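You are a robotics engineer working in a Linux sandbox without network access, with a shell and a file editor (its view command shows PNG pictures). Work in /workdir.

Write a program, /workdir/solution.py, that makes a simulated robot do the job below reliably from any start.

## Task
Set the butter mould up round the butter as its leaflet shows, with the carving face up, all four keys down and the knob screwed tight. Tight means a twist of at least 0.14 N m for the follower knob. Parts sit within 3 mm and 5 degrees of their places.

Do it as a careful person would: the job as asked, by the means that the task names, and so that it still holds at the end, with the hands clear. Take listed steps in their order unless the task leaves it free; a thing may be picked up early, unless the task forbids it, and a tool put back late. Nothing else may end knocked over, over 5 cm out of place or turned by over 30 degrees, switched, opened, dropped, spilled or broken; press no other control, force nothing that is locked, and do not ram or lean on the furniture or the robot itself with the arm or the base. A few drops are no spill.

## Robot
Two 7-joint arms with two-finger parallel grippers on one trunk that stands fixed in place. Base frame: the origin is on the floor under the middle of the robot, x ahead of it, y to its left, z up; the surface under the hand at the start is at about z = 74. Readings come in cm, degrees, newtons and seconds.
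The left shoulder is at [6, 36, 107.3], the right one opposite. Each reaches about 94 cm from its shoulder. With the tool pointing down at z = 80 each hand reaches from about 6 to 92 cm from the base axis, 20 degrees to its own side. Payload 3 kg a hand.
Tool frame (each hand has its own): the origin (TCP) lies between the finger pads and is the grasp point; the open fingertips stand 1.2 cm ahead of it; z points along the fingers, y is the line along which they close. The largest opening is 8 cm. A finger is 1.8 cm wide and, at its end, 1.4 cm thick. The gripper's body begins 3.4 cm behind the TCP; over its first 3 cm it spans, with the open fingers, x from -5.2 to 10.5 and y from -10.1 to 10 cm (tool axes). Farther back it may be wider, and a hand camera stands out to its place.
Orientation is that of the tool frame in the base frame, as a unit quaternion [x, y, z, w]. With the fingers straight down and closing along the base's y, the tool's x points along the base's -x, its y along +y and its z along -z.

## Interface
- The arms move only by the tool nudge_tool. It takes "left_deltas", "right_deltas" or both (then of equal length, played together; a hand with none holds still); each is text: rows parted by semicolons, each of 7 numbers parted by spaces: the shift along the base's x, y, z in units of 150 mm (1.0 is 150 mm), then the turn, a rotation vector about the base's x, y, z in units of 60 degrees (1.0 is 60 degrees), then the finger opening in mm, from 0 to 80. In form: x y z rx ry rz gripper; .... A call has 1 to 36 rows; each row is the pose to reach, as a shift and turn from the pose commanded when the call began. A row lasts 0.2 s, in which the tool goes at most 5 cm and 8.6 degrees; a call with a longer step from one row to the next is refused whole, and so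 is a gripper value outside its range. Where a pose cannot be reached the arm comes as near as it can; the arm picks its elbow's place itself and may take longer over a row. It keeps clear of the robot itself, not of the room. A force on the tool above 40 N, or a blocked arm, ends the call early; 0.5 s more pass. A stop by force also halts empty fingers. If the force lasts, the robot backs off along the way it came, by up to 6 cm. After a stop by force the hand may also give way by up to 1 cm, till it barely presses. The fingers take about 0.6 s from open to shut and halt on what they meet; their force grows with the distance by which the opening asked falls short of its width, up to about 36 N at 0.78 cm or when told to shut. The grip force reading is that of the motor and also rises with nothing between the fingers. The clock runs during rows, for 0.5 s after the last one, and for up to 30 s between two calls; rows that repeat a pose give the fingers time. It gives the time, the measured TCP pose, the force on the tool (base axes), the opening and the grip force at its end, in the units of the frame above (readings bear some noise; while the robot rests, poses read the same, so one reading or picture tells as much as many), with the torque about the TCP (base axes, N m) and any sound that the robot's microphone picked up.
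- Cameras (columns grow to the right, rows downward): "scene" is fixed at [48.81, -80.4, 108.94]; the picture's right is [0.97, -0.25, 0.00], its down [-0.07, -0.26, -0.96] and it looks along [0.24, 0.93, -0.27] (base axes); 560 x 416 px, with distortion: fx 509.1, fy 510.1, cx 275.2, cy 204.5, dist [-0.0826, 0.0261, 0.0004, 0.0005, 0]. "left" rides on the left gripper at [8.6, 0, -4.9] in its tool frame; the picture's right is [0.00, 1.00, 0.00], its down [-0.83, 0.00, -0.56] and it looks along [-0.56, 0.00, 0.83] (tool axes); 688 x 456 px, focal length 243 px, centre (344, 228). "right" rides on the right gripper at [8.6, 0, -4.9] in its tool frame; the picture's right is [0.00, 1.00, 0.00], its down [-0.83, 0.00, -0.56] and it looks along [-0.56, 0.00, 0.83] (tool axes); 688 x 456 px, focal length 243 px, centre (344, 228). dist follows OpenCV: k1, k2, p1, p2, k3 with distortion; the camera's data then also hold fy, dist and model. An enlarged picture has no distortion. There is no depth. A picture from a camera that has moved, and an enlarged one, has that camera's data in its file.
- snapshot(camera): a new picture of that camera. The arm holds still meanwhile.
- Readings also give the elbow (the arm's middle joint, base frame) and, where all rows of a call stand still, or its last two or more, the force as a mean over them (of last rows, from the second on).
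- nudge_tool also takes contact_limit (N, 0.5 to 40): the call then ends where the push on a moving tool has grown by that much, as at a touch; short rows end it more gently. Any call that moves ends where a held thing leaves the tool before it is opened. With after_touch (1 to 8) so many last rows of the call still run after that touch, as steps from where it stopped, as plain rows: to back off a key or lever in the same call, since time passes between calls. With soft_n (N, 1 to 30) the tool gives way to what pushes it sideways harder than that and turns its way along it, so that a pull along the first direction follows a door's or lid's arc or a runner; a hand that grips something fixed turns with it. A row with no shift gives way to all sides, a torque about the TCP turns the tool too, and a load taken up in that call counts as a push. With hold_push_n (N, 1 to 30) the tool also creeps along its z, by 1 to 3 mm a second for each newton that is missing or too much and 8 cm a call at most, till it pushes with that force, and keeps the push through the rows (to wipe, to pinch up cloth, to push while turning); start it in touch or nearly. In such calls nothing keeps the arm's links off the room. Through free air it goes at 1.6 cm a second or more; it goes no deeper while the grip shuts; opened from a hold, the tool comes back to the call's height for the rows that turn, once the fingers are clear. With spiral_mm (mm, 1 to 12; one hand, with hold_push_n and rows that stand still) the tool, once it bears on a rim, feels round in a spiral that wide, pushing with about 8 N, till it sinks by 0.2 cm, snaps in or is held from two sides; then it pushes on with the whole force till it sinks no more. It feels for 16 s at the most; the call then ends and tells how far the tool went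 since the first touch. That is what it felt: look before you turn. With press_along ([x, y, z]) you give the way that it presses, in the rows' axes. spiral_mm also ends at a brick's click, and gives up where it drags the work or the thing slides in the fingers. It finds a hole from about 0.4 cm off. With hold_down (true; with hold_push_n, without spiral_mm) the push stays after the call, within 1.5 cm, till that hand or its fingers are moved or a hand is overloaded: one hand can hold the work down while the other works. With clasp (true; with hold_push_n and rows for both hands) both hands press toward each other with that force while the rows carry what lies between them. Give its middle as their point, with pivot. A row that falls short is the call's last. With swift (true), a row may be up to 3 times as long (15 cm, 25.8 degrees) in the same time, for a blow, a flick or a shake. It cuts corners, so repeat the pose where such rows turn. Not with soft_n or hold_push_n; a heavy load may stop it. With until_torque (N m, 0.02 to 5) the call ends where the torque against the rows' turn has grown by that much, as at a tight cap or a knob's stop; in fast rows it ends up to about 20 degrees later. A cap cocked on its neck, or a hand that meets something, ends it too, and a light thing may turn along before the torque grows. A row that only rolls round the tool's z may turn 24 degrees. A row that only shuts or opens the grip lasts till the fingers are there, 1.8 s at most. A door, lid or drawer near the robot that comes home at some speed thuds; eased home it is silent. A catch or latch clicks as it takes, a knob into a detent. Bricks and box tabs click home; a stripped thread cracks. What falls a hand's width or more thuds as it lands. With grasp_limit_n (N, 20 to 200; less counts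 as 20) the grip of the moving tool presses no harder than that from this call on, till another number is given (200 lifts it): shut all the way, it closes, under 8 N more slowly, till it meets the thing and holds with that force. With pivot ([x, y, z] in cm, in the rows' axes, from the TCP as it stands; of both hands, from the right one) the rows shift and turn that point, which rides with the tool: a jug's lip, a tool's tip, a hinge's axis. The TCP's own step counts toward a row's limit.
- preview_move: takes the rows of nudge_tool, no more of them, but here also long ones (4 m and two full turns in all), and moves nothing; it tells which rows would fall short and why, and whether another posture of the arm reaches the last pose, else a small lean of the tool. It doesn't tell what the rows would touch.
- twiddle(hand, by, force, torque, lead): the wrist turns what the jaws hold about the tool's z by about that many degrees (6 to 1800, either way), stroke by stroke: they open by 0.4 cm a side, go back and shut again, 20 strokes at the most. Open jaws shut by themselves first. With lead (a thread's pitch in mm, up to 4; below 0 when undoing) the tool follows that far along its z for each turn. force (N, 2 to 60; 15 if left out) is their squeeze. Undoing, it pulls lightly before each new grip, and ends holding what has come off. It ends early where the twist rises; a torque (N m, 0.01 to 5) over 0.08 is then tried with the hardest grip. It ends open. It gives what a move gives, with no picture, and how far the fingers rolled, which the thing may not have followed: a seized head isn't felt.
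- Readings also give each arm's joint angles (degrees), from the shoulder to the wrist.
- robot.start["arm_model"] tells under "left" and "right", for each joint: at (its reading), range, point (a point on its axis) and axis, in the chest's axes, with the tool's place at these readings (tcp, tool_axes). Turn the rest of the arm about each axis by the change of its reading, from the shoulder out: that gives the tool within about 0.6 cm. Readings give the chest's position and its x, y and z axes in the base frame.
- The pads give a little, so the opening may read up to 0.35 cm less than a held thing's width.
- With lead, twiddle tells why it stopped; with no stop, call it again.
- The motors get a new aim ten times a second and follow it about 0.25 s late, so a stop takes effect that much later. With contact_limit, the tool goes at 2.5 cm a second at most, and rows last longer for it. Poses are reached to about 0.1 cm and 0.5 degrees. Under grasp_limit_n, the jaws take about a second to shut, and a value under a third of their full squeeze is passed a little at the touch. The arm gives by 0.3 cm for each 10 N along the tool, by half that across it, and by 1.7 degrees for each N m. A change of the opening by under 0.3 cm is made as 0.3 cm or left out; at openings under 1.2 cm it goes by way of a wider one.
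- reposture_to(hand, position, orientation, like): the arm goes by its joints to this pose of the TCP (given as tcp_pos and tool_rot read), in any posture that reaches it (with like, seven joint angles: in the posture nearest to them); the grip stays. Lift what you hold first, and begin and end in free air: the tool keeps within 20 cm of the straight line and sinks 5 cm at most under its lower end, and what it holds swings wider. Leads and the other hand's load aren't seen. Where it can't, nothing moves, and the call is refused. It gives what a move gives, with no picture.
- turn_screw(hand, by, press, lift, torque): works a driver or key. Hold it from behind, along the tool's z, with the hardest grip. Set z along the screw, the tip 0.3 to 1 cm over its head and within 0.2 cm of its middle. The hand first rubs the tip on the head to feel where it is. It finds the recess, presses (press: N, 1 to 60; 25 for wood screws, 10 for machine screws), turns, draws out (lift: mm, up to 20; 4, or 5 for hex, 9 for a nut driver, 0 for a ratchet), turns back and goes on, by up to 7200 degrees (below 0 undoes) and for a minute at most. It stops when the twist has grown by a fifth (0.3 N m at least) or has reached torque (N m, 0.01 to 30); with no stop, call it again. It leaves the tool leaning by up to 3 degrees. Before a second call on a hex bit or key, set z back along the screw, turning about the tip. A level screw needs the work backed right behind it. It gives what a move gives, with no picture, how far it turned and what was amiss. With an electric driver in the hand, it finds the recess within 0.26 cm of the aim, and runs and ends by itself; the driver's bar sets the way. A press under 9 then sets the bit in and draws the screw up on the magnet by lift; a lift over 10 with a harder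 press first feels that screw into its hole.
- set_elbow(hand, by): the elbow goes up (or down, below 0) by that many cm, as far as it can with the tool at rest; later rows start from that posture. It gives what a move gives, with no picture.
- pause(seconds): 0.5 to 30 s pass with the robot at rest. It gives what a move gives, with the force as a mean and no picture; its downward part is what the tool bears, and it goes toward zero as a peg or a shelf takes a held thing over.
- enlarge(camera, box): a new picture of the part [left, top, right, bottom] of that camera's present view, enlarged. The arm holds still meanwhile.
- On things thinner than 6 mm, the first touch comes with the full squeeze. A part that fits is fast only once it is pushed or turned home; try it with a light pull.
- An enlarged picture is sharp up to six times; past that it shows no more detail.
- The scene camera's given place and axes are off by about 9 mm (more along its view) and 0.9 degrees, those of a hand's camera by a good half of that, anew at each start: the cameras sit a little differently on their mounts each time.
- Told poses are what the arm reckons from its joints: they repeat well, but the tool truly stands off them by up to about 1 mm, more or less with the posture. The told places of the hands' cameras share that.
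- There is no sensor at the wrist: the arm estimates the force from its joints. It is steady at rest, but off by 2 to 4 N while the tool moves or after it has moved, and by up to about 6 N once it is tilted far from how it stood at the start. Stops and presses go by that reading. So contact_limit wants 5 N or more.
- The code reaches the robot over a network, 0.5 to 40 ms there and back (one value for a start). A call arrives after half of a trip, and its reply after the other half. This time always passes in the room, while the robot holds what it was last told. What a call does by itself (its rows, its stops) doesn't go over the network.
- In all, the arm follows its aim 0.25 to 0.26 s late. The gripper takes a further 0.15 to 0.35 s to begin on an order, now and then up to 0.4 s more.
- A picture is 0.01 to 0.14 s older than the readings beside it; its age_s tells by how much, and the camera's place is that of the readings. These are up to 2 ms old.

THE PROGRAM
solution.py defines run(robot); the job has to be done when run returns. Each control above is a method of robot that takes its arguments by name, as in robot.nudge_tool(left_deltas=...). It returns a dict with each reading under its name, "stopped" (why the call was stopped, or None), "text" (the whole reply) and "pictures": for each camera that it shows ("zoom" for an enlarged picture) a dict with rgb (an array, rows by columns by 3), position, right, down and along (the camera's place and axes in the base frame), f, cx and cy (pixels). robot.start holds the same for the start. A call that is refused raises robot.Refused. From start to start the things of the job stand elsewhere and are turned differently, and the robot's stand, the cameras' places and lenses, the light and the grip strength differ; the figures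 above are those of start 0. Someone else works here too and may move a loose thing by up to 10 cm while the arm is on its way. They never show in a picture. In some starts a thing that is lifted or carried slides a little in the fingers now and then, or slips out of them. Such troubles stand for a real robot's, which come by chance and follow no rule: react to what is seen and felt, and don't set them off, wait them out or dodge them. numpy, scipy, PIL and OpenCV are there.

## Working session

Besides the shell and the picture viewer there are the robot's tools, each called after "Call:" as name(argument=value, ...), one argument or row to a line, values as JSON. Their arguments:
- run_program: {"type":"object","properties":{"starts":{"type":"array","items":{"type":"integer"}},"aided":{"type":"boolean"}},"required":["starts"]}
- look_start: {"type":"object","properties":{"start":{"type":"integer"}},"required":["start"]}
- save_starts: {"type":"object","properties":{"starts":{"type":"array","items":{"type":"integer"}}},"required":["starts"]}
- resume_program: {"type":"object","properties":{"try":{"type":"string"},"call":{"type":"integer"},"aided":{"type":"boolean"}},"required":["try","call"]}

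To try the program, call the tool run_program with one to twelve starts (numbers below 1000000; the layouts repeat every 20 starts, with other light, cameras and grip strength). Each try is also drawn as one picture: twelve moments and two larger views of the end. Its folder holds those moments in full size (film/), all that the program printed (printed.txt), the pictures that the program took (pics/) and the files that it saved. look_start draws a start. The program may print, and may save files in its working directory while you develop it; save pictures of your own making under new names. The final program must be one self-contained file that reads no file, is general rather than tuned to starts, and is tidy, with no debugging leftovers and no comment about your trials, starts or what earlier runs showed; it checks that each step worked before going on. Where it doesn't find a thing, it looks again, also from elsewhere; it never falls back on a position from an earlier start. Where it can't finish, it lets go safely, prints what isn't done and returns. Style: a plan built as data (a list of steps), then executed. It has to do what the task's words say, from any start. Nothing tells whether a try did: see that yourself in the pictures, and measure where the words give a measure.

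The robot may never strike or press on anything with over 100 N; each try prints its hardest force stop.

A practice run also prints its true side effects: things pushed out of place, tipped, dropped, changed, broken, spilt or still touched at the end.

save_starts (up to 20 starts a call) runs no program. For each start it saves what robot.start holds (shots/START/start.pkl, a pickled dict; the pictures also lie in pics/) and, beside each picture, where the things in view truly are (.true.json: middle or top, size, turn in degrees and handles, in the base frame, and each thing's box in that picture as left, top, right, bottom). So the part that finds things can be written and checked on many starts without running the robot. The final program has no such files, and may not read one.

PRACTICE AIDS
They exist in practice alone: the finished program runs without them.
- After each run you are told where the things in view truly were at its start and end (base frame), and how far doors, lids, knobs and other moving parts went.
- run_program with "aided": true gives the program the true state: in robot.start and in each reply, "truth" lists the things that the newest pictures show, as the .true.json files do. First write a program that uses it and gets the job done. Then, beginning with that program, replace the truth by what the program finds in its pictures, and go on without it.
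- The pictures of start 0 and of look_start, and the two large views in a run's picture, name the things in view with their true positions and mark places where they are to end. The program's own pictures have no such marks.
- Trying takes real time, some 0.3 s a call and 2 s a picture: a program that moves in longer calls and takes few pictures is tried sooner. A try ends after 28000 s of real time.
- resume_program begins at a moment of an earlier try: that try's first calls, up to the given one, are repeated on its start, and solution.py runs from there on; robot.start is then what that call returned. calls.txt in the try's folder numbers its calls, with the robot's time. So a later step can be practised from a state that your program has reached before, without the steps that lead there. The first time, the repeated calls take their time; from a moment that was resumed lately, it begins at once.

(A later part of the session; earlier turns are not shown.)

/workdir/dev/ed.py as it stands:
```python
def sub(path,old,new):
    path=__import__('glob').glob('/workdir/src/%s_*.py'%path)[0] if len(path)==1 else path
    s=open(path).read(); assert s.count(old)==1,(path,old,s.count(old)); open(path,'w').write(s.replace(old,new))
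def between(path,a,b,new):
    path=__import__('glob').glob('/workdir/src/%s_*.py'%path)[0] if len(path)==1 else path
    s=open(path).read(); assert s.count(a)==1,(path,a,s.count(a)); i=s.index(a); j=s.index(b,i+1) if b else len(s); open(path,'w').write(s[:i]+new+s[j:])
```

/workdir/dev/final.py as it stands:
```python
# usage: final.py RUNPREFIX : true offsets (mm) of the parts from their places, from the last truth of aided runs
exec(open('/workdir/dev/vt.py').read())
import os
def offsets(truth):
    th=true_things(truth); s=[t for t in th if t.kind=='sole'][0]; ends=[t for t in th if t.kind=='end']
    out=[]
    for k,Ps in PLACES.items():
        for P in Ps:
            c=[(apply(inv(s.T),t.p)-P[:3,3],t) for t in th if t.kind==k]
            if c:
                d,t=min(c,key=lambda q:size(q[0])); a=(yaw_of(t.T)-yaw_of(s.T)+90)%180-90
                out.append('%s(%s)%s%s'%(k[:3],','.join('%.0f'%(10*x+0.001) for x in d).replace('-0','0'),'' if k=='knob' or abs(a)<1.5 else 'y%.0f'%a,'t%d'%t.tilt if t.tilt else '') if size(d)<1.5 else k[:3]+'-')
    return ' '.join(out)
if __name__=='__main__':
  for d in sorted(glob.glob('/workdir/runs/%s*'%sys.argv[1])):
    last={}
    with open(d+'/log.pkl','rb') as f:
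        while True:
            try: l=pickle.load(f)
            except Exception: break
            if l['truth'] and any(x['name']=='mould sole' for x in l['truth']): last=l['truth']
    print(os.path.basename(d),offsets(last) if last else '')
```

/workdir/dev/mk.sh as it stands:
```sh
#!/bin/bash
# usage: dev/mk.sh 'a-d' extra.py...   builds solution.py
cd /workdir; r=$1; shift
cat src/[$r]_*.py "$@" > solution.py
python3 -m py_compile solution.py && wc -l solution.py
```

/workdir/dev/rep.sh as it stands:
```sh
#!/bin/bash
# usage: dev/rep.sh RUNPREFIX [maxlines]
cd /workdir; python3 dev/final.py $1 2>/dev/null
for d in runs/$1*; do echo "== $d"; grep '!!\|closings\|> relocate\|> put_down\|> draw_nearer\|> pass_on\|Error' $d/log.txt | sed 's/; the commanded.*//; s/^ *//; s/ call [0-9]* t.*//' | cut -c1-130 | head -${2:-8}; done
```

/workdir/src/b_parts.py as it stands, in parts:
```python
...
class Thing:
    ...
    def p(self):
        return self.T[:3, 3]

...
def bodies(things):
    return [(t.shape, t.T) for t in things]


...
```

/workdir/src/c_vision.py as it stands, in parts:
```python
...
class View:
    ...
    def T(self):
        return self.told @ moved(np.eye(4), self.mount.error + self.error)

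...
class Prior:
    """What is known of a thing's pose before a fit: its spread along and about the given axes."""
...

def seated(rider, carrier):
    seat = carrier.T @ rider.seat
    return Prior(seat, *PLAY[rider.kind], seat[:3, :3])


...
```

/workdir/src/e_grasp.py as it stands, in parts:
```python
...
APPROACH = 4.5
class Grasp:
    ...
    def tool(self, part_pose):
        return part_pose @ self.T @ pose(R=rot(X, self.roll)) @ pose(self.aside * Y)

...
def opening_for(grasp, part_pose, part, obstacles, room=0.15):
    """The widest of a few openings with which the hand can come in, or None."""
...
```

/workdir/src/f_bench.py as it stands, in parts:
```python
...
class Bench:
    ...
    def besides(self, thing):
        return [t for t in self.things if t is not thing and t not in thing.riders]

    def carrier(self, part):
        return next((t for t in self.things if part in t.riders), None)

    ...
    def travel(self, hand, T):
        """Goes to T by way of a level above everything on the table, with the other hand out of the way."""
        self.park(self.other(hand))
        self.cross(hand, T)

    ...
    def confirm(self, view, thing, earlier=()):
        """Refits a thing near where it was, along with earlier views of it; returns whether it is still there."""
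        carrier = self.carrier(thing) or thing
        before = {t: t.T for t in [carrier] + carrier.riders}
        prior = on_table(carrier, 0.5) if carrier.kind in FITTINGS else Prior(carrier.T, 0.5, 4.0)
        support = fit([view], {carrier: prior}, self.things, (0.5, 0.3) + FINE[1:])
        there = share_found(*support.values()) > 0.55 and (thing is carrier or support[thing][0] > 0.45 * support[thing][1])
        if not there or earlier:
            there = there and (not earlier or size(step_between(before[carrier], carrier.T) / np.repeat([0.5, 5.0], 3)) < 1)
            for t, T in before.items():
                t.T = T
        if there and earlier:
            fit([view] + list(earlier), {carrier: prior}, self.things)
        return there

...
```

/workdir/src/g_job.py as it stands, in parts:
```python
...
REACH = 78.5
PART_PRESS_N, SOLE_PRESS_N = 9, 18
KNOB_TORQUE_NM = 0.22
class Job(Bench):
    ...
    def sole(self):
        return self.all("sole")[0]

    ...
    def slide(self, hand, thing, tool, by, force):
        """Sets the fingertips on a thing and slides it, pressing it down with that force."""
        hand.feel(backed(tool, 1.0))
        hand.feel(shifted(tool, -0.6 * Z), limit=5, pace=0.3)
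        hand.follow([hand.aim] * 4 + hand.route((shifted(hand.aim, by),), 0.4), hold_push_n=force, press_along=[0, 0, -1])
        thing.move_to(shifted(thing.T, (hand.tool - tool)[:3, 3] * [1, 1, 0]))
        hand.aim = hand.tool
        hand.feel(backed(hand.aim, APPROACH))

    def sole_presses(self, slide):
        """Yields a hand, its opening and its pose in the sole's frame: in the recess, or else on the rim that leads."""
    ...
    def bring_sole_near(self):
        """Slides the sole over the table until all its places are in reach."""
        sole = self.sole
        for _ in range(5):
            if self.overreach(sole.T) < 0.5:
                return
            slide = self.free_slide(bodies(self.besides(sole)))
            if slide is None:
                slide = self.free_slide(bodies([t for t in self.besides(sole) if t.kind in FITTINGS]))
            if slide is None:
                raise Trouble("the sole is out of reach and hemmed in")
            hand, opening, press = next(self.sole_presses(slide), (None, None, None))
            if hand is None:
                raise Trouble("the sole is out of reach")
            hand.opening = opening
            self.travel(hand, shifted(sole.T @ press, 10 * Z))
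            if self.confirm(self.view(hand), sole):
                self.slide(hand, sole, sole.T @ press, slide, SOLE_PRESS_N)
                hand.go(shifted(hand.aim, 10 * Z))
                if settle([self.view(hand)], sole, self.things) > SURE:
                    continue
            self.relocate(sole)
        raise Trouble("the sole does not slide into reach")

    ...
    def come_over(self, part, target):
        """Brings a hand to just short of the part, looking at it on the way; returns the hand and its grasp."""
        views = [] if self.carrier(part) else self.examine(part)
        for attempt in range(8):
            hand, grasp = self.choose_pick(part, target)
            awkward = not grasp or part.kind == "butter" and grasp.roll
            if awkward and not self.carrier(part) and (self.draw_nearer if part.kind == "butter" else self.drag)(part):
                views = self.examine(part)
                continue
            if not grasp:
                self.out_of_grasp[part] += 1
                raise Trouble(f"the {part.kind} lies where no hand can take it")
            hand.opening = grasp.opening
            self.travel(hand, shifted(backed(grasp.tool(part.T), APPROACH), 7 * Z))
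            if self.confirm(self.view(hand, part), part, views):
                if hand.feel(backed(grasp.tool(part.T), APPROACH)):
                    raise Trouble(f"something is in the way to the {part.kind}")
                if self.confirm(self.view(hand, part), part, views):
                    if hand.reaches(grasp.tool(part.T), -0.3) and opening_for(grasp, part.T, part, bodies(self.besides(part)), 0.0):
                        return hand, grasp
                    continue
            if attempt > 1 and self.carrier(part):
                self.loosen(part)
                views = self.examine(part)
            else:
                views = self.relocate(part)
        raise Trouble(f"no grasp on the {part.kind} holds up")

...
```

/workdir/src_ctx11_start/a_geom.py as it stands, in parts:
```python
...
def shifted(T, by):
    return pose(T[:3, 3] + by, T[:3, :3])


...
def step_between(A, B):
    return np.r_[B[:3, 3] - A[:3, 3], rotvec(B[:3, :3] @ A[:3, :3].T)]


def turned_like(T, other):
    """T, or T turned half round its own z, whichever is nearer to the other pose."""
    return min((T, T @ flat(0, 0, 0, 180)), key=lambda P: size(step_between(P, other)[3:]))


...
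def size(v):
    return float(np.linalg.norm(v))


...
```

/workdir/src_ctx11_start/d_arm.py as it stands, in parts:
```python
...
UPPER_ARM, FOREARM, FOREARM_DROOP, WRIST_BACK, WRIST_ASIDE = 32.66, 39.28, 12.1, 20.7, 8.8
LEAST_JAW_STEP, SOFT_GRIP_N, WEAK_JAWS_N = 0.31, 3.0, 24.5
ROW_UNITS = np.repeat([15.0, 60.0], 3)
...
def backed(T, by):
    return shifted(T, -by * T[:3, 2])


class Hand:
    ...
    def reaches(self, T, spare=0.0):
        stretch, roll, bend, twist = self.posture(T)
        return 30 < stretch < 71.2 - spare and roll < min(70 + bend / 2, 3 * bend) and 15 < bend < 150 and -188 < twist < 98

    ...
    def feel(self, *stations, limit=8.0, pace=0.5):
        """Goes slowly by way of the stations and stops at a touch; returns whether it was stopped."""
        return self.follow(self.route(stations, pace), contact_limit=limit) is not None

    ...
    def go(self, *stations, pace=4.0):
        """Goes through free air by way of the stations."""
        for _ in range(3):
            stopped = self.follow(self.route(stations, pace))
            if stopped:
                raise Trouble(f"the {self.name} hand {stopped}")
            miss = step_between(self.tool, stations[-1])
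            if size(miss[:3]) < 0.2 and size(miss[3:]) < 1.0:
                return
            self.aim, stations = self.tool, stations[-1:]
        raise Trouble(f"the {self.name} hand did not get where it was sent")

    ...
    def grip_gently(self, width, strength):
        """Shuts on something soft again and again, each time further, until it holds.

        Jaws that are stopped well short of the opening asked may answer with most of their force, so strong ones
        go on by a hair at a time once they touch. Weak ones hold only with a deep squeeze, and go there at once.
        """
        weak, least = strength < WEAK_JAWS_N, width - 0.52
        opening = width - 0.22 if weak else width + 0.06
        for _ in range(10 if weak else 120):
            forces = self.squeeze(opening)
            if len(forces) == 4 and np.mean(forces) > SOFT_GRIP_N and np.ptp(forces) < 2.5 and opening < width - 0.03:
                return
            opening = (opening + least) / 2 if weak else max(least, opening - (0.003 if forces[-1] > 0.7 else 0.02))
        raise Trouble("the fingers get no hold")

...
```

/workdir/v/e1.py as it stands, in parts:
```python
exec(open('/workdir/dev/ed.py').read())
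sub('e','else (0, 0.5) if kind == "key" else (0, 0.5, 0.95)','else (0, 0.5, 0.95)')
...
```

```bash
cd /workdir; dev/rep.sh 070 5; grep -n 'fit_part butter' -A16 runs/070_start180/log.txt | cut -c1-330 | head -24
```

```text
070_start161 end(-1,-1,0) end(0,1,0) pla(0,-1,0) but(-1,0,0) sid(0,0,0) sid(0,0,0) key(0,-1,0) key(-1,-1,0) key(-1,0,0) key(-1,0,0) fol(0,0,0) kno-
070_start169 end(0,1,0) end(0,-2,0) pla(0,0,0) but(0,-1,0) sid(0,-1,0) sid(0,1,0) key(-1,0,0) key(0,1,0) key(-1,-2,0) key(0,-1,0) fol(1,1,0) kno(1,1,0)
070_start175 end(0,-1,0)t1 end(0,0,0) pla(1,0,0) but(1,0,0) sid(-1,-1,0) sid(-1,1,0) key(0,-1,0)t1 key(-1,-1,0)t1 key(0,0,0) key(0,0,0) fol(-1,0,0)y2 kno(-1,0,0)
070_start180 end(0,1,0) end(0,0,0) pla(-1,0,0) but(-1,0,0) sid(0,-1,0) sid(0,1,0) key(-1,0,0) key(0,1,0) key(0,-1,0) key(0,0,0) fol(0,0,0) kno(0,0,0)
070_start182 end(0,1,0)t1 end(1,-1,0)t1 pla(0,0,0) but(0,0,0) sid(1,-1,0) sid(2,1,0) key(0,0,0)t1 key(1,2,0)t1 key(1,-1,0)t1 key(1,0,0)t1 fol(1,0,0) kno(1,0,0)
070_start183 end(0,1,0) end(0,0,0) pla(0,0,0) but(-1,1,0) sid(-1,0,0) sid(0,1,0) key(-1,1,0) key(1,2,0) key(-1,0,0) key(1,1,0) fol(0,0,0) kno(0,0,0)
070_start187 end(-1,0,0) end(0,-1,0) pla(0,0,0) but(0,0,0) sid(0,-1,0) sid(0,1,0) key(-1,0,0) key(0,1,0) key(-1,-1,0) key(-1,0,0) fol(-1,0,0) kno(-1,0,0)
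070_start194 end(0,1,0) end(0,-1,0) pla(-1,0,0) but(1,1,0) sid(0,-1,0) sid(1,1,0) key(0,0,0) key(1,1,0) key(0,-1,0) key(1,0,0) fol(0,0,0) kno(0,0,0)
== runs/070_start161
> draw_nearer butter@[ 88.25 -29.41  76.66]/90/t14
closings 40N n22 5.33>5.18/3.8 5.33>5.33/0.8 5.33>5.40/2.1 5.34>5.29/1.8 5.34>5.37/1.5 5.34>5.33/2.3 5.35>5.37/0.9 5.35>5.33/2.8 5
!! fit_part no grasp on the knob holds up
!! fit_part no grasp on the knob holds up
!! fit_part no grasp on the knob holds up
== runs/070_start169
closings 40N n31 5.32>5.19/4.1 5.32>5.28/2.8 5.32>5.32/1.2 5.33>5.28/2.2 5.33>5.32/2.3 5.33>5.37/2.0 5.34>5.32/1.3 5.34>5.32/2.4 5
> relocate key@[70.56 18.2  77.22]/-94/t0
> relocate rack@[76.22 27.35 74.92]/-94/t0
> pass_on left .
== runs/070_start175
> draw_nearer butter@[ 82.08 -37.2   76.77]/37/t17
closings 22N n3 4.96>5.07/3.7 5.03>5.11/2.8 5.18>5.19/1.9
> pass_on left .
== runs/070_start180
> pass_on right .
> put_down right
closings 24N n5 4.90>4.84/3.2 4.92>4.99/2.1 4.96>4.91/1.8 5.03>5.06/1.1 5.18>5.17/0.5
> pass_on left .
== runs/070_start182
> relocate sole@[64.66 -0.42 75.42]/81/t0
> draw_nearer butter@[ 87.78 -25.23  76.82]/91/t16
closings 32N n9 5.33>5.22/3.5 5.34>5.34/1.9 5.36>5.41/0.4 5.36>5.41/1.3 5.38>5.36/0.7 5.40>5.42/0.0 5.42>5.41/0.5 5.44>5.47/0.0 5.
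> pass_on left .
== runs/070_start183
!! fit_part the right hand stopped in row 3 (right hand): the held thing left the tool
> relocate plate@[ 65.47 -27.28  74.6 ]/100/t0
closings 32N n10 5.35>5.22/3.6 5.35>5.36/1.6 5.37>5.40/0.0 5.39>5.40/0.1 5.39>5.40/1.4 5.40>5.40/1.1 5.42>5.40/0.6 5.42>5.40/0.9 5
!! fit_part the left hand stopped in row 4 (left hand): the held thing left the tool
> pass_on left .
== runs/070_start187
closings 35N n26 5.33>5.21/3.7 5.34>5.33/1.7 5.34>5.36/1.9 5.34>5.39/2.7 5.35>5.33/2.8 5.35>5.36/1.2 5.35>5.33/1.8 5.35>5.39/1.3 5
> relocate key@[70.77 12.22 77.19]/-89/t0
> relocate rack@[75.69 21.77 74.9 ]/-89/t0
> pass_on left .
== runs/070_start194
closings 21N n2 5.03>5.14/5.6 5.18>5.25/3.0
> relocate key@[71.88 20.48 77.18]/-90/t0
> relocate rack@[76.79 30.07 74.88]/-89/t0
> pass_on left .
92: > fit_part butter 0 call 132 t 292.0
93-  examine [v43,v44] butter@[ 79.33 -21.77  77.37]/88/t0 but 158/171 true[-0.13 -0.03  0.03] 
94-  choose_pick butter@[ 79.33 -21.77  77.37]/88/t0 [right,G(p[0.  0.  2.3] z[ 0.  0. -1.] y[0. 1. 0.] w5.4 r0 o8.0)] J[ 66.49   0.03  49.62 -76.63] 
95-  confirm v45 True butter@[ 79.34 -21.77  77.39]/88/t0 step[ 0.01  0.01  0.02 -0.02  0.03 -0.01] but 233/257 true[-0.14 -0.03  0.01] 
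96-  confirm v46 True butter@[ 79.34 -21.76  77.4 ]/88/t0 step[ 0.    0.    0.02 -0.04 -0.11  0.  ] but 238/257 true[-0.14 -0.04 -0.  ] 
97-     * right [ 79.31 -21.81  77.6 ] F [-0.7, -0.1, 0.0] gap 4.77 13.1 ['stopped in row 1 (right hand): the held thing left the tool']
98-     * right [ 79.31 -21.79  77.64] F [-0.2, -0.7, 0.9] gap 5.04 0.2 ['stopped in row 1 (right hand): the held thing left the tool']
99-  closings 24N n5 4.90>4.84/3.2 4.92>4.99/2.1 4.96>4.91/1.8 5.03>5.06/1.1 5.18>5.17/0.5
100-  measure_hold v47 tcp[-0.01  0.02  2.5 ] lean[-0. -0. -1.] but 66/70 true[-0.14 -0.07  0.01] 
101-  measure_hold v48 tcp[-0.01  0.02  2.56] lean[-0.  0. -1.] but 69/71 true[-0.06 -0.06 -0.05] 
102-  confirm v48 True sole@[63.94 -1.49 75.44]/90/t0 step[ 0.04  0.02  0.    0.04  0.04 -0.12] sol 26/29 end 106/133 pla 28/33 true[-0.14 -0.11 -0.04] 
103-  measure off[ 0.05  0.07  7.51 -0.44 -0.03 -0.04] F[-1.3 -2.4 -1.6] ae[-0.04  0.05  0.07] 
104-  measure_hold v49 tcp[-0.01  0.02  2.58] lean[-0. -0. -1.] but 49/50 true[-0.09 -0.08 -0.04] 
105-  confirm v49 True sole@[63.92 -1.46 75.42]/90/t0 step[-0.02  0.03 -0.02 -0.   -0.01  0.08] sol 40/42 end 61/73 end 27/29 true[-0.12 -0.14 -0.02] 
106-  measure off[-0.06 -0.06  1.03  0.19 -0.16 -0.1 ] F[-1.2  0.9 -1.7] ae[ 0.05 -0.03  0.03] 
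107-  measure_hold v50 tcp[0.01 0.02 2.61] lean[-0.01 -0.   -1.  ] but 45/46 true[-0.09 -0.03  0.  ] 
108-  measure off[-0.01  0.03 -0.02 -0.12 -0.04  0.23] F[1.4 0.7 0.7] ae[-0.03  0.    0.  ] 
```

```bash
cd /workdir && grep -n 'fit_part knob' -A16 runs/070_start161/log.txt | cut -c1-220 | head -18; grep -n '40\.\|force' runs/070_start169/log.txt | grep '\*' | cut -c1-250 | head -3
```

```text
255: > fit_part knob 0 call 428 t 764.7
256-  examine [v111,v112] knob@[51.38 16.88 75.9 ]/-19/t94 kno 144/176 true[ 0.02 -0.08 -0.1 ] 
257-  choose_pick knob@[51.38 16.88 75.9 ]/-18/t94 [left,G(p[0.  0.  0.6] z[ 0. -1. -0.] y[1. 0. 0.] w2.4 r0 o5.0)] J[ 41.92  15.83  16.64 -72.92] 
258-  confirm v113 True knob@[51.39 16.89 75.93]/-18/t95 step[ 0.01  0.01  0.03 -0.16 -0.67 -0.02] kno 239/285 true[ 0.01 -0.09 -0.13] 
259-  confirm v114 True knob@[51.4  16.9  75.93]/-19/t94 step[ 0.    0.01 -0.01 -0.61 -1.28 -0.04] kno 233/284 true[ 0.   -0.1  -0.13] 
260-  choose_pick knob@[51.4  16.9  75.93]/-18/t94 [left,G(p[0.  0.  0.6] z[ 0. -1. -0.] y[1. 0. 0.] w2.4 r0 o5.0)] J[ 41.94  15.24  16.82 -73.37] 
261-  confirm v115 True knob@[51.38 16.89 75.93]/-19/t95 step[-0.01 -0.01  0.01 -0.34 -1.67 -0.24] kno 235/284 true[ 0.02 -0.09 -0.13] 
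262-  confirm v116 True knob@[51.39 16.9  75.94]/-19/t94 step[ 0.01  0.01 -0.   -0.51 -1.09 -0.03] kno 232/283 true[ 0.01 -0.1  -0.14] 
263-  choose_pick knob@[51.39 16.9  75.94]/-18/t94 [left,G(p[0.  0.  0.6] z[ 0. -1. -0.] y[1. 0. 0.] w2.4 r0 o5.0)] J[ 41.94  15.5   16.81 -73.18] 
264-  confirm v117 True knob@[51.38 16.9  75.93]/-19/t95 step[-0.01 -0.    0.   -0.37 -1.54 -0.13] kno 237/284 true[ 0.02 -0.1  -0.13] 
265-  confirm v118 True knob@[51.4  16.9  75.92]/-19/t94 step[ 0.01  0.   -0.02 -0.55 -1.03 -0.08] kno 233/283 true[ 0.   -0.1  -0.12] 
266-  choose_pick knob@[51.4  16.9  75.92]/-18/t94 [left,G(p[0.  0.  0.6] z[ 0. -1. -0.] y[1. 0. 0.] w2.4 r0 o5.0)] J[ 41.94  15.32  16.78 -73.35] 
267-  confirm v119 True knob@[51.39 16.89 75.93]/-19/t95 step[-0.01 -0.01  0.01 -0.31 -1.54 -0.12] kno 238/285 true[ 0.01 -0.09 -0.13] 
268-  confirm v120 True knob@[51.39 16.9  75.94]/-19/t94 step[ 0.    0.    0.01 -0.55 -1.17 -0.11] kno 231/283 true[ 0.01 -0.1  -0.14] 
269-  choose_pick knob@[51.39 16.9  75.94]/-18/t94 [left,G(p[0.  0.  0.6] z[ 0. -1. -0.] y[1. 0. 0.] w2.4 r0 o5.0)] J[ 41.93  15.46  16.8  -73.22] 
270-  confirm v121 True knob@[51.39 16.89 75.93]/-19/t95 step[ 0.   -0.   -0.   -0.34 -1.5  -0.13] kno 239/284 true[ 0.01 -0.09 -0.13] 
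271-  confirm v122 True knob@[51.39 16.91 75.94]/-19/t94 step[-0.    0.02  0.   -0.48 -1.04 -0.05] kno 234/283 true[ 0.01 -0.11 -0.14] 
--
16:     * right [65.86 -0.58 77.72] F [0.4, -2.3, 2.2] gap 4.99 0.0 ['stopped in row 31 (right hand): the force on the tool passed its limit at 40 N (the readings are from after the stop)']
276:      * right [65.34 -0.63 88.61] F [-0.3, -1.4, 2.4] gap 3.41 40.1 ['stopped in row 10 (right hand): touch']
```

```bash
cd /workdir && grep -n 'grip \|> pass_on\|> put_down\|fit_part plate' runs/070_start180/log.txt | cut -c1-100 | head -14; ls runs/070_start180; grep -n -i 'broke\|butter' runs/070_start180/printed.txt | head; sed -n 130,175p runs/070_start180/calls.txt | cut -c1-150
```

```text
21:  grip left 0.00 gap 1.78 N 24.0
32:  grip left 2.70 gap 2.68 N 0.0
39:  grip left 0.00 gap 1.78 N 24.2
50:  grip left 2.70 gap 2.68 N 0.1
53: > fit_part plate 0 call 74 t 186.8
58:  grip right 0.00 gap 5.81 N 24.2
60:  > pass_on right . call 88 t 218.7
61:  > put_down right call 88 t 218.7
63:   grip right 6.70 gap 6.71 N 0.0
68:  grip right 0.00 gap 5.79 N 24.1
89:  grip right 6.70 gap 6.69 N 0.0
109:  grip right 6.30 gap 6.34 N 0.1
116:  grip left 0.00 gap 1.39 N 23.8
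130:  grip left 2.30 gap 2.29 N 0.1
calls.txt
film
film.png
log.pkl
log.txt
pics
printed.txt
solution.py
130 291.2 s nudge_tool
131 292.0 s nudge_tool
132 292.0 s enlarge
133 295.5 s nudge_tool
134 295.5 s enlarge
135 298.9 s nudge_tool
136 299.0 s enlarge
137 301.0 s nudge_tool
138 301.0 s enlarge
139 304.7 s nudge_tool
140 304.8 s snapshot
141 307.7 s nudge_tool
142 309.7 s nudge_tool
143 310.9 s nudge_tool
144 313.0 s nudge_tool
145 314.9 s pause
146 316.0 s nudge_tool
147 317.3 s nudge_tool
148 319.7 s nudge_tool
149 321.5 s pause
150 322.5 s nudge_tool
151 323.7 s nudge_tool
152 325.7 s nudge_tool
153 327.6 s pause
154 328.6 s pause
155 329.3 s nudge_tool
156 330.6 s nudge_tool
157 332.6 s nudge_tool
158 334.5 s pause
159 335.8 s nudge_tool
160 337.1 s nudge_tool
161 339.1 s nudge_tool
162 340.9 s pause
163 342.0 s pause
164 343.0 s pause
165 344.0 s pause
166 347.6 s nudge_tool
167 348.9 s nudge_tool
168 349.0 s snapshot
169 352.7 s nudge_tool
170 353.6 s nudge_tool
171 353.7 s snapshot
172 358.3 s nudge_tool
173 358.3 s snapshot
174 360.8 s nudge_tool
175 360.8 s snapshot
```

```bash
cd /workdir && for d in runs/0[5-7]*; do l=$(grep -h 'closings' $d/log.txt 2>/dev/null | head -1 | cut -c1-110); [ -n "$l" ] && echo "$(basename $d) $l"; done | awk '{s=$3; sub("N","",s); if (s+0<=27) print}' | cut -c1-140
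```

```text
053_start92   closings 5.70>5.66/0.6 5.69>5.70/0.4 5.67>5.70/0.0 5.33>5.33/1.0 5.64>5.63/1.1 5.63>5.61/1.4 5.62>5.58/1.8 5
054_start89   closings 5.40>5.40/0.3 5.36>5.38/2.3 5.33>5.22/3.2
054_start91   closings 5.40>5.44/2.7 5.36>5.43/2.9 5.33>5.41/2.2 5.31>5.37/2.9 5.29>5.37/3.0 5.26>5.35/3.1 5.24>5.27/5.4
054_start94   closings 5.40>5.42/0.3 5.36>5.38/2.0 5.33>5.32/2.2 5.31>5.18/4.5
054_start96   closings 5.40>5.40/0.5 5.36>5.40/0.1 5.33>5.38/2.2 5.31>5.32/1.5 5.29>5.19/4.0
063_start100   closings 27N n9 5.33>5.21/3.1 5.34>5.38/1.8 5.36>5.41/0.3 5.36>5.41/2.3 5.38>5.41/0.0 5.40>5.41/0.1 5.42>5.4
063_start42   closings 22N n2 5.03>5.12/3.0 5.18>5.19/1.6
064_start121   closings 26N n10 5.35>5.23/3.4 5.35>5.38/1.7 5.35>5.40/2.8 5.36>5.40/2.0 5.38>5.42/0.2 5.38>5.42/1.5 5.40>5.
065_start113   closings 24N n1 5.18>5.21/3.7
065_start126   closings 24N n2 5.03>5.17/4.5 5.18>5.30/1.9
065_start141   closings 26N n25 5.29>5.14/5.4 5.29>5.32/1.1 5.29>5.35/1.0 5.30>5.39/2.6 5.30>5.32/1.9 5.30>5.35/1.7 5.30>5.
068_start160   closings 27N n19 5.30>5.21/3.1 5.31>5.35/2.4 5.31>5.35/1.5 5.31>5.40/2.2 5.32>5.33/1.7 5.32>5.37/1.2 5.32>5.
068_start165   closings 24N n1 5.18>5.21/3.3
068_start174   closings 24N n1 5.18>4.88/16.0
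069_start175   closings 22N n3 4.96>5.03/4.5 5.03>5.11/2.6 5.18>5.19/1.5
070_start175   closings 22N n3 4.96>5.07/3.7 5.03>5.11/2.8 5.18>5.19/1.9
070_start180   closings 24N n5 4.90>4.84/3.2 4.92>4.99/2.1 4.96>4.91/1.8 5.03>5.06/1.1 5.18>5.17/0.5
070_start194   closings 21N n2 5.03>5.14/5.6 5.18>5.25/3.0
```

```bash
cd /workdir && ls dev | tr '\n' ' '; ls runs | awk -F_ '{c[$1]=c[$1]" "$2} END{for(k in c) print k c[k]}' | sort | sed -n 20,60p | sed 's/start//g' | tr '\n' ';'
```

```text
base.py bv.py bw.py bx.py by.py bz.py cover.py dims.py drop.py dropsim.py e1.py e2.py e3.py ed.py feas.py final.py hooks.py lay.py lg.sh m1.py m2.py m3.py m4.py mk.sh q.py rep.sh resume.py show.py sum.sh surv.py t1.py t2.py vt.py x0.py x1.py x2.py x3.py 021 41;022 41;023 41;024 41;025 41;026 41;027 41;028 41;029 42;030 42;031 42;032 41;033 41;034 41;035 41;036 41;037 41;038 41;039 41;040 41;041 41;042 41;043 41;044 62 69 72 74;045 69;046 62;047 62;048 69;049 69;050 69;051 69;052 54;053 89 92 94 96;054 89 91 94 96;055 89;056 89;057 42;058 42;059 42;060 42;061 42;
```

```bash
cd /workdir && for f in dev/b[v-z].py; do echo "## $f"; head -c 700 $f; echo; done 2>/dev/null | cut -c1-220 | head -60; for d in runs/04[5-9]_* runs/05[0-2]_*; do echo "== $d $(wc -l < $d/log.txt)"; done
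```

```text
## dev/bv.py
import time, numpy as np
def run(robot):
    f=open('log.txt','w')
    def g(o,dz=0,**k): return robot.nudge_tool(right_deltas="0 0 %f 0 0 0 %.2f"%(dz/15,o*10),**k)
    def end(r):
        p=robot.pause(seconds=0.5); q=robot.pause(seconds=0.5); return [(x['right_finger_gap'],x['right_grip_force']) for x in (r,p,q)]
    def two(s,lim=20):
        g(a+1.2,grasp_limit_n=lim); g(a+s,0.2); time.sleep(0.8); return end(g(a,-0.2))
    def still(s,lim=20):
        g(a+1.2,grasp_limit_n=lim); g(a+s); time.sleep(0.8); return end(g(a))
    P={'.31':lambda:two(.31),'.45':lambda:two(.45),'.55':lambda:two(.55),'.7':lambda:two(.7),'.85':lambda:two(.85),'1.0':lambda:two(1.0),'.31/200':lambda:two(.31,200),'.6
## dev/bw.py
import time, numpy as np
def run(robot):
    f=open('log.txt','w')
    def g(o,dz=0,**k): return robot.nudge_tool(right_deltas="0 0 %f 0 0 0 %.2f"%(dz/15,o*10),**k)
    def S(r): return '%.2f/%.1f'%(r['right_finger_gap'],r['right_grip_force'])
    def lift(o):
        out=[]
        r=robot.nudge_tool(right_deltas=';'.join("0 0 %f 0 0 0 %.2f"%(z/15,o*10) for z in (0.2,0.4,0.6))); out.append(S(r))
        for k in range(5):
            r=robot.nudge_tool(right_deltas=';'.join("0 0 %f 0 0 0 %.2f"%(z/15,o*10) for z in (0.3,0.6,0.6,0.3,0))); out.append(S(r)+('!' if r['stopped'] else ''))
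            time.sleep(2)
        q=robot.nudge_tool(right_deltas=';'.join("0 0 %f 0 0 0 %.2f"%(-z/15,o*10) f
## dev/bx.py
import time, random, numpy as np
def run(robot):
    f=open('log.txt','w')
    def g(o,dz=0,**k): return robot.nudge_tool(right_deltas="0 0 %f 0 0 0 %.2f"%(dz/15,o*10),**k)
    def end(r):
        time.sleep(2); p=robot.pause(seconds=0.5); return p['right_finger_gap'],p['right_grip_force'],r['right_finger_gap']
    def two(a,s=0.31,lim=20):
        g(a+1.0,grasp_limit_n=lim); g(a+s,0.2); time.sleep(0.6); return end(g(a,-0.2))
    def staged(a,step):
        g(a+0.3+3*step,grasp_limit_n=20); g(a+0.3+3*step,0.2); return end(g(a,-0.2))
    def only(a):
        g(a+1.0,grasp_limit_n=20); g(a+0.31); return end(g(a))
    def made(a,ask=0.12):
        g(a+1.0,grasp_limit_n=20); g(a+0.3,0.2); time.s
## dev/by.py
import time, random, numpy as np
from scipy.spatial.transform import Rotation as Ro
def run(robot):
    f=open('log.txt','w'); y=Ro.from_quat(robot.start['right_tool_rot']).as_matrix()[:,1]; x=0; w=0
    def g(o,dz=0,dy=0,dw=0,**k): return robot.nudge_tool(right_deltas="%f %f %f 0 0 %f %.2f"%(dy*y[0]/15,dy*y[1]/15,dz/15,dw/60,o*10),**k)
    for i in range(N):
        g(7.0,grasp_limit_n=20); d=random.uniform(0.03,0.12)*(-1 if x>0 else 1); x+=d; e=random.uniform(0,1.2)*(-1 if w>0 else 1); w+=e; g(7.0,0,d,e)
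        last=0
        for a in STEPS:
            g(a+0.9); g(a+0.31,0.2); time.sleep(0.6); r=g(a,-0.2); time.sleep(1.0)
            p=robot.pause(seconds=0.5); F=p['right_grip_force']; g
## dev/bz.py
import time, numpy as np
def run(robot):
    f=open('log.txt','w')
    def g(o,dz=0,**k): return robot.nudge_tool(right_deltas="0 0 %f 0 0 0 %.2f"%(dz/15,o*10),**k)
    res={}; low=0
    for i,a in enumerate([5.36,5.34,5.32,5.30]*20+[5.28]*15+[5.26]*15+[5.24]*15+[5.22]*15):
        g(6.3,grasp_limit_n=20)
== runs/045_start69 5
== runs/046_start62 5
== runs/047_start62 47
== runs/048_start69 4
== runs/049_start69 10
== runs/050_start69 11
== runs/051_start69 1
== runs/052_start54 5
```

```bash
cd /workdir && cut -c1-200 runs/052_start54/log.txt | tail -30; tail -25 runs/052_start54/solution.py | cut -c1-200
```

```text
5.36: 5.40/1.3 5.40/0.3 5.40/0.1 5.38/1.9 
5.32: 5.38/2.0 5.35/2.3 5.23/3.0 5.21/3.5 
5.28: 4.94/5.6 5.33/2.2 5.18/2.8 5.16/3.2 
5.24: 5.16/3.5 4.90/6.1 5.30/2.8 5.26/1.3 
5.20: 5.26/2.3 5.23/2.4 (4.87/16.4)5.23/1.0 (4.87/16.9)5.23/6.6 
import time, numpy as np
def run(robot):
    f=open('log.txt','w')
    def g(o,dz=0,**k): return robot.nudge_tool(right_deltas="0 0 %f 0 0 0 %.2f"%(dz/15,o*10),**k)
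    def rd(r): return '%.2f/%.1f'%(r['right_finger_gap'],r['right_grip_force'])
    T=0
    for a in np.arange(5.36,4.85,-0.04):
        print('\n%.2f:'%a,end=' ',file=f)
        for i in range(4):
            g(a+0.9,grasp_limit_n=20); g(a+0.31,0.2); time.sleep(0.6); r=g(a,-0.2); time.sleep(1.0)
            p=[robot.pause(seconds=0.5) for _ in range(3)]; F=np.mean([q['right_grip_force'] for q in p])
            print(('(%s)'%rd(r) if r['right_grip_force']>7 else '')+'%.2f/%.1f'%(p[-1]['right_finger_gap'],F),end=' ',file=f,flush=True)
            T+=r['right_grip_force']>9 or F>9
        if T>=2: break
    g(7)
```

```bash
cd /workdir && grep -H 'passed its limit' runs/0[5-7]*/log.txt | sed 's/the force on the tool passed.*//; s/runs\///; s/\/log.txt: *//' | cut -c1-150 | tail -24; sed -n 11,20p runs/070_start169/log.txt | cut -c1-200
```

```text
065_start118* right [61.46 -1.57 78.06] F [-0.3, 0.5, 0.9] gap 5.0 0.1 ['stopped in row 8 (right hand): 
068_start160* left [46.07 14.66 77.13] F [1.5, -0.7, 2.1] gap 0.0 18.6 ['stopped in row 1 (left hand): 
070_start169* right [65.86 -0.58 77.72] F [0.4, -2.3, 2.2] gap 4.99 0.0 ['stopped in row 31 (right hand): 
  best_in leaflet 0.84 leaflet@[107.64  -2.01  87.32]/-90/t0 (10s)
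 > bring_sole_near call 20 t 56.7
  free_slide [-11.82   2.08   0.  ] 
  confirm v8 True sole@[76.87 -2.56 75.42]/89/t0 step[ 0.04  0.03 -0.02  0.06  0.08  0.08] sol 230/252 true[-0.07 -0.14 -0.02] 
     * right [74.98 -2.27 77.69] F [1.2, -1.0, 0.0] gap 4.99 0.1 ['stopped in row 6 (right hand): touch']
     * right [65.86 -0.58 77.72] F [0.4, -2.3, 2.2] gap 4.99 0.0 ['stopped in row 31 (right hand): the force on the tool passed its limit at 40 N (the readings are from after the stop)']
  free_slide [-3.  0.  0.] 
  confirm v10 True sole@[67.56 -0.81 75.43]/88/t0 step[ 0.02 -0.07 -0.   -0.01  0.03  0.04] sol 230/252 true[-0.06 -0.09 -0.03] 
     * right [65.68 -0.82 77.73] F [0.7, -1.4, -0.3] gap 4.99 0.0 ['stopped in row 6 (right hand): touch']
     * right [63.21 -0.66 77.71] F [0.1, -1.3, 0.5] gap 4.99 0.5 ['stopped in row 2 (right hand): touch']
```

```bash
cd /workdir && sed -n 53,70p runs/070_start180/log.txt | cut -c1-190; cat > v/e.py <<'E'
exec(open('/workdir/dev/ed.py').read())
sub('g','''        hand.aim = hand.tool
        hand.feel(backed(hand.aim, APPROACH))

    def sole_presses''','''        hand.aim = hand.tool
        hand.go(backed(hand.aim, APPROACH), pace=1.0)

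    def sole_presses''')
sub('g','''self.slide(hand, sole, sole.T @ press, slide, SOLE_PRESS_N)
                hand.go(shifted(hand.aim, 10 * Z))''','''self.slide(hand, sole, sole.T @ press, slide, RECESS_PRESS_N if opening else RIM_PRESS_N)
                hand.go(shifted(hand.aim, 10 * Z))''')
sub('g','PART_PRESS_N, SOLE_PRESS_N = 9, 18','PART_PRESS_N, RECESS_PRESS_N, RIM_PRESS_N = 9, 12, 18')
sub('d','0.31, 3.0, 24.5','0.31, 3.0, 23.3')
sub('d','''        opening = width - 0.22 if weak else width + 0.06
''','''        opening, enough = (width - 0.22, SOFT_GRIP_N) if weak else (width + 0.06, min(SOFT_GRIP_N, 0.12 * strength))
''')
sub('d','np.mean(forces) > SOFT_GRIP_N and','np.mean(forces) > enough and')
sub('f','''Prior(carrier.T, 0.5, 4.0)
''','''loosely_at(carrier, 0.5, 4.0)
''')
sub('c','''def seated(rider, carrier):''','''def loosely_at(thing, shift, turn):
    """The prior of a part; the knob is round, so that no picture tells how it is turned about its axis."""
    return Prior(thing.T, shift, (turn, turn, 0.01 if thing.kind == "knob" else turn), thing.T[:3, :3])


def seated(rider, carrier):''')
sub('g','''            hand.opening = grasp.opening
            self.travel(hand, shifted(backed(grasp.tool(part.T), APPROACH), 7 * Z))''','''            hand.opening, planned = grasp.opening, grasp.tool(part.T)
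            self.travel(hand, shifted(backed(planned, APPROACH), 7 * Z))''')
sub('g','''                    if hand.reaches(grasp.tool(part.T), -0.3) and opening_for(grasp, part.T, part, bodies(self.besides(part)), 0.0):
''','''                    if (is_near(grasp.tool(part.T), planned, 0.12, 1.5) or hand.reaches(grasp.tool(part.T), -0.3)
                            and opening_for(grasp, part.T, part, bodies(self.besides(part)), 0.0)):
''')
sub('a','''def turned_like(''','''def is_near(A, B, shift, turn):
    step = step_between(A, B)
    return size(step[:3]) < shift and size(step[3:]) < turn


def turned_like(''')
sub('d','''            miss = step_between(self.tool, stations[-1])
            if size(miss[:3]) < 0.2 and size(miss[3:]) < 1.0:
''','''            if is_near(self.tool, stations[-1], 0.2, 1.0):
''')
sub('f','''size(step_between(before[carrier], carrier.T) / np.repeat([0.5, 5.0], 3)) < 1)''','''is_near(before[carrier], carrier.T, 0.5, 5.0))''')
E
python3 v/e.py
```

```text
 > fit_part plate 0 call 74 t 186.8
  examine [v24,v25] plate@[ 71.42 -25.31  75.79]/91/t0 pla 466/505 true[-0.12 -0.09  0.01] 
  choose_pick plate@[ 71.42 -25.31  75.79]/91/t0 [right,G(p[-5.7  0.   1.4] z[ 0.  0. -1.] y[0. 1. 0.] w5.8 r0 o8.0)] J[ 57.81   0.07  35.12 -87.18] (9s)
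  confirm v26 True plate@[ 71.41 -25.29  75.81]/91/t0 step[-0.01  0.01  0.02 -0.09  0.08 -0.03] pla 700/750 true[-0.11 -0.11 -0.01] 
  confirm v27 True plate@[ 71.42 -25.32  75.79]/91/t0 step[ 0.01 -0.03 -0.02  0.12  0.04  0.01] pla 702/750 true[-0.12 -0.08  0.01] 
  grip right 0.00 gap 5.81 N 24.2
  measure_hold v28 tcp[-5.66  0.02  1.33] lean[ 0.  0. -1.] pla 219/228 true[-0.04 -0.   -0.05] 
  > pass_on right . call 88 t 218.7
  > put_down right call 88 t 218.7
      * right [44.   -1.64 75.44] F [1.5, -0.2, 0.1] gap 5.81 23.5 ['stopped in row 12 (right hand): touch']
   grip right 6.70 gap 6.71 N 0.0
  examine [v29,v30] plate@[43.95  3.88 74.6 ]/90/t0 pla 508/548 true[-0.05  0.12  0.  ] 
  choose_pick plate@[43.95  3.88 74.6 ]/90/t0 [right,G(p[-2.    0.    1.68] z[ 0.  0. -1.] y[0. 1. 0.] w5.8 r0 o8.0)] J[ 46.06   0.64  19.88 -44.45] 
  confirm v31 True plate@[43.97  3.93 74.61]/90/t0 step[ 0.02  0.05  0.01 -0.08 -0.04  0.09] pla 714/793 true[-0.07  0.07 -0.01] 
  confirm v32 True plate@[43.97  3.93 74.63]/90/t0 step[ 0.    0.    0.02  0.11 -0.01 -0.04] pla 727/793 true[-0.07  0.07 -0.03] 
  grip right 0.00 gap 5.79 N 24.1
  measure_hold v33 tcp[-2.03  0.02  1.71] lean[-0. -0. -1.] pla 219/235 true[-0.06 -0.05 -0.1 ] 
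  measure_hold v34 tcp[-2.08  0.02  1.74] lean[ 0.03 -0.   -1.  ] pla 85/237 true[-0.11 -0.09 -0.05] 
```

```bash
cd /workdir && cat > v/rim.py <<'E'
_sp=Job.sole_presses
Job.sole_presses=lambda s,slide:(p for p in _sp(s,slide) if p[1]==0)
E
dev/mk.sh a-h dev/hooks.py v/rim.py
```

```text
2077 solution.py
```

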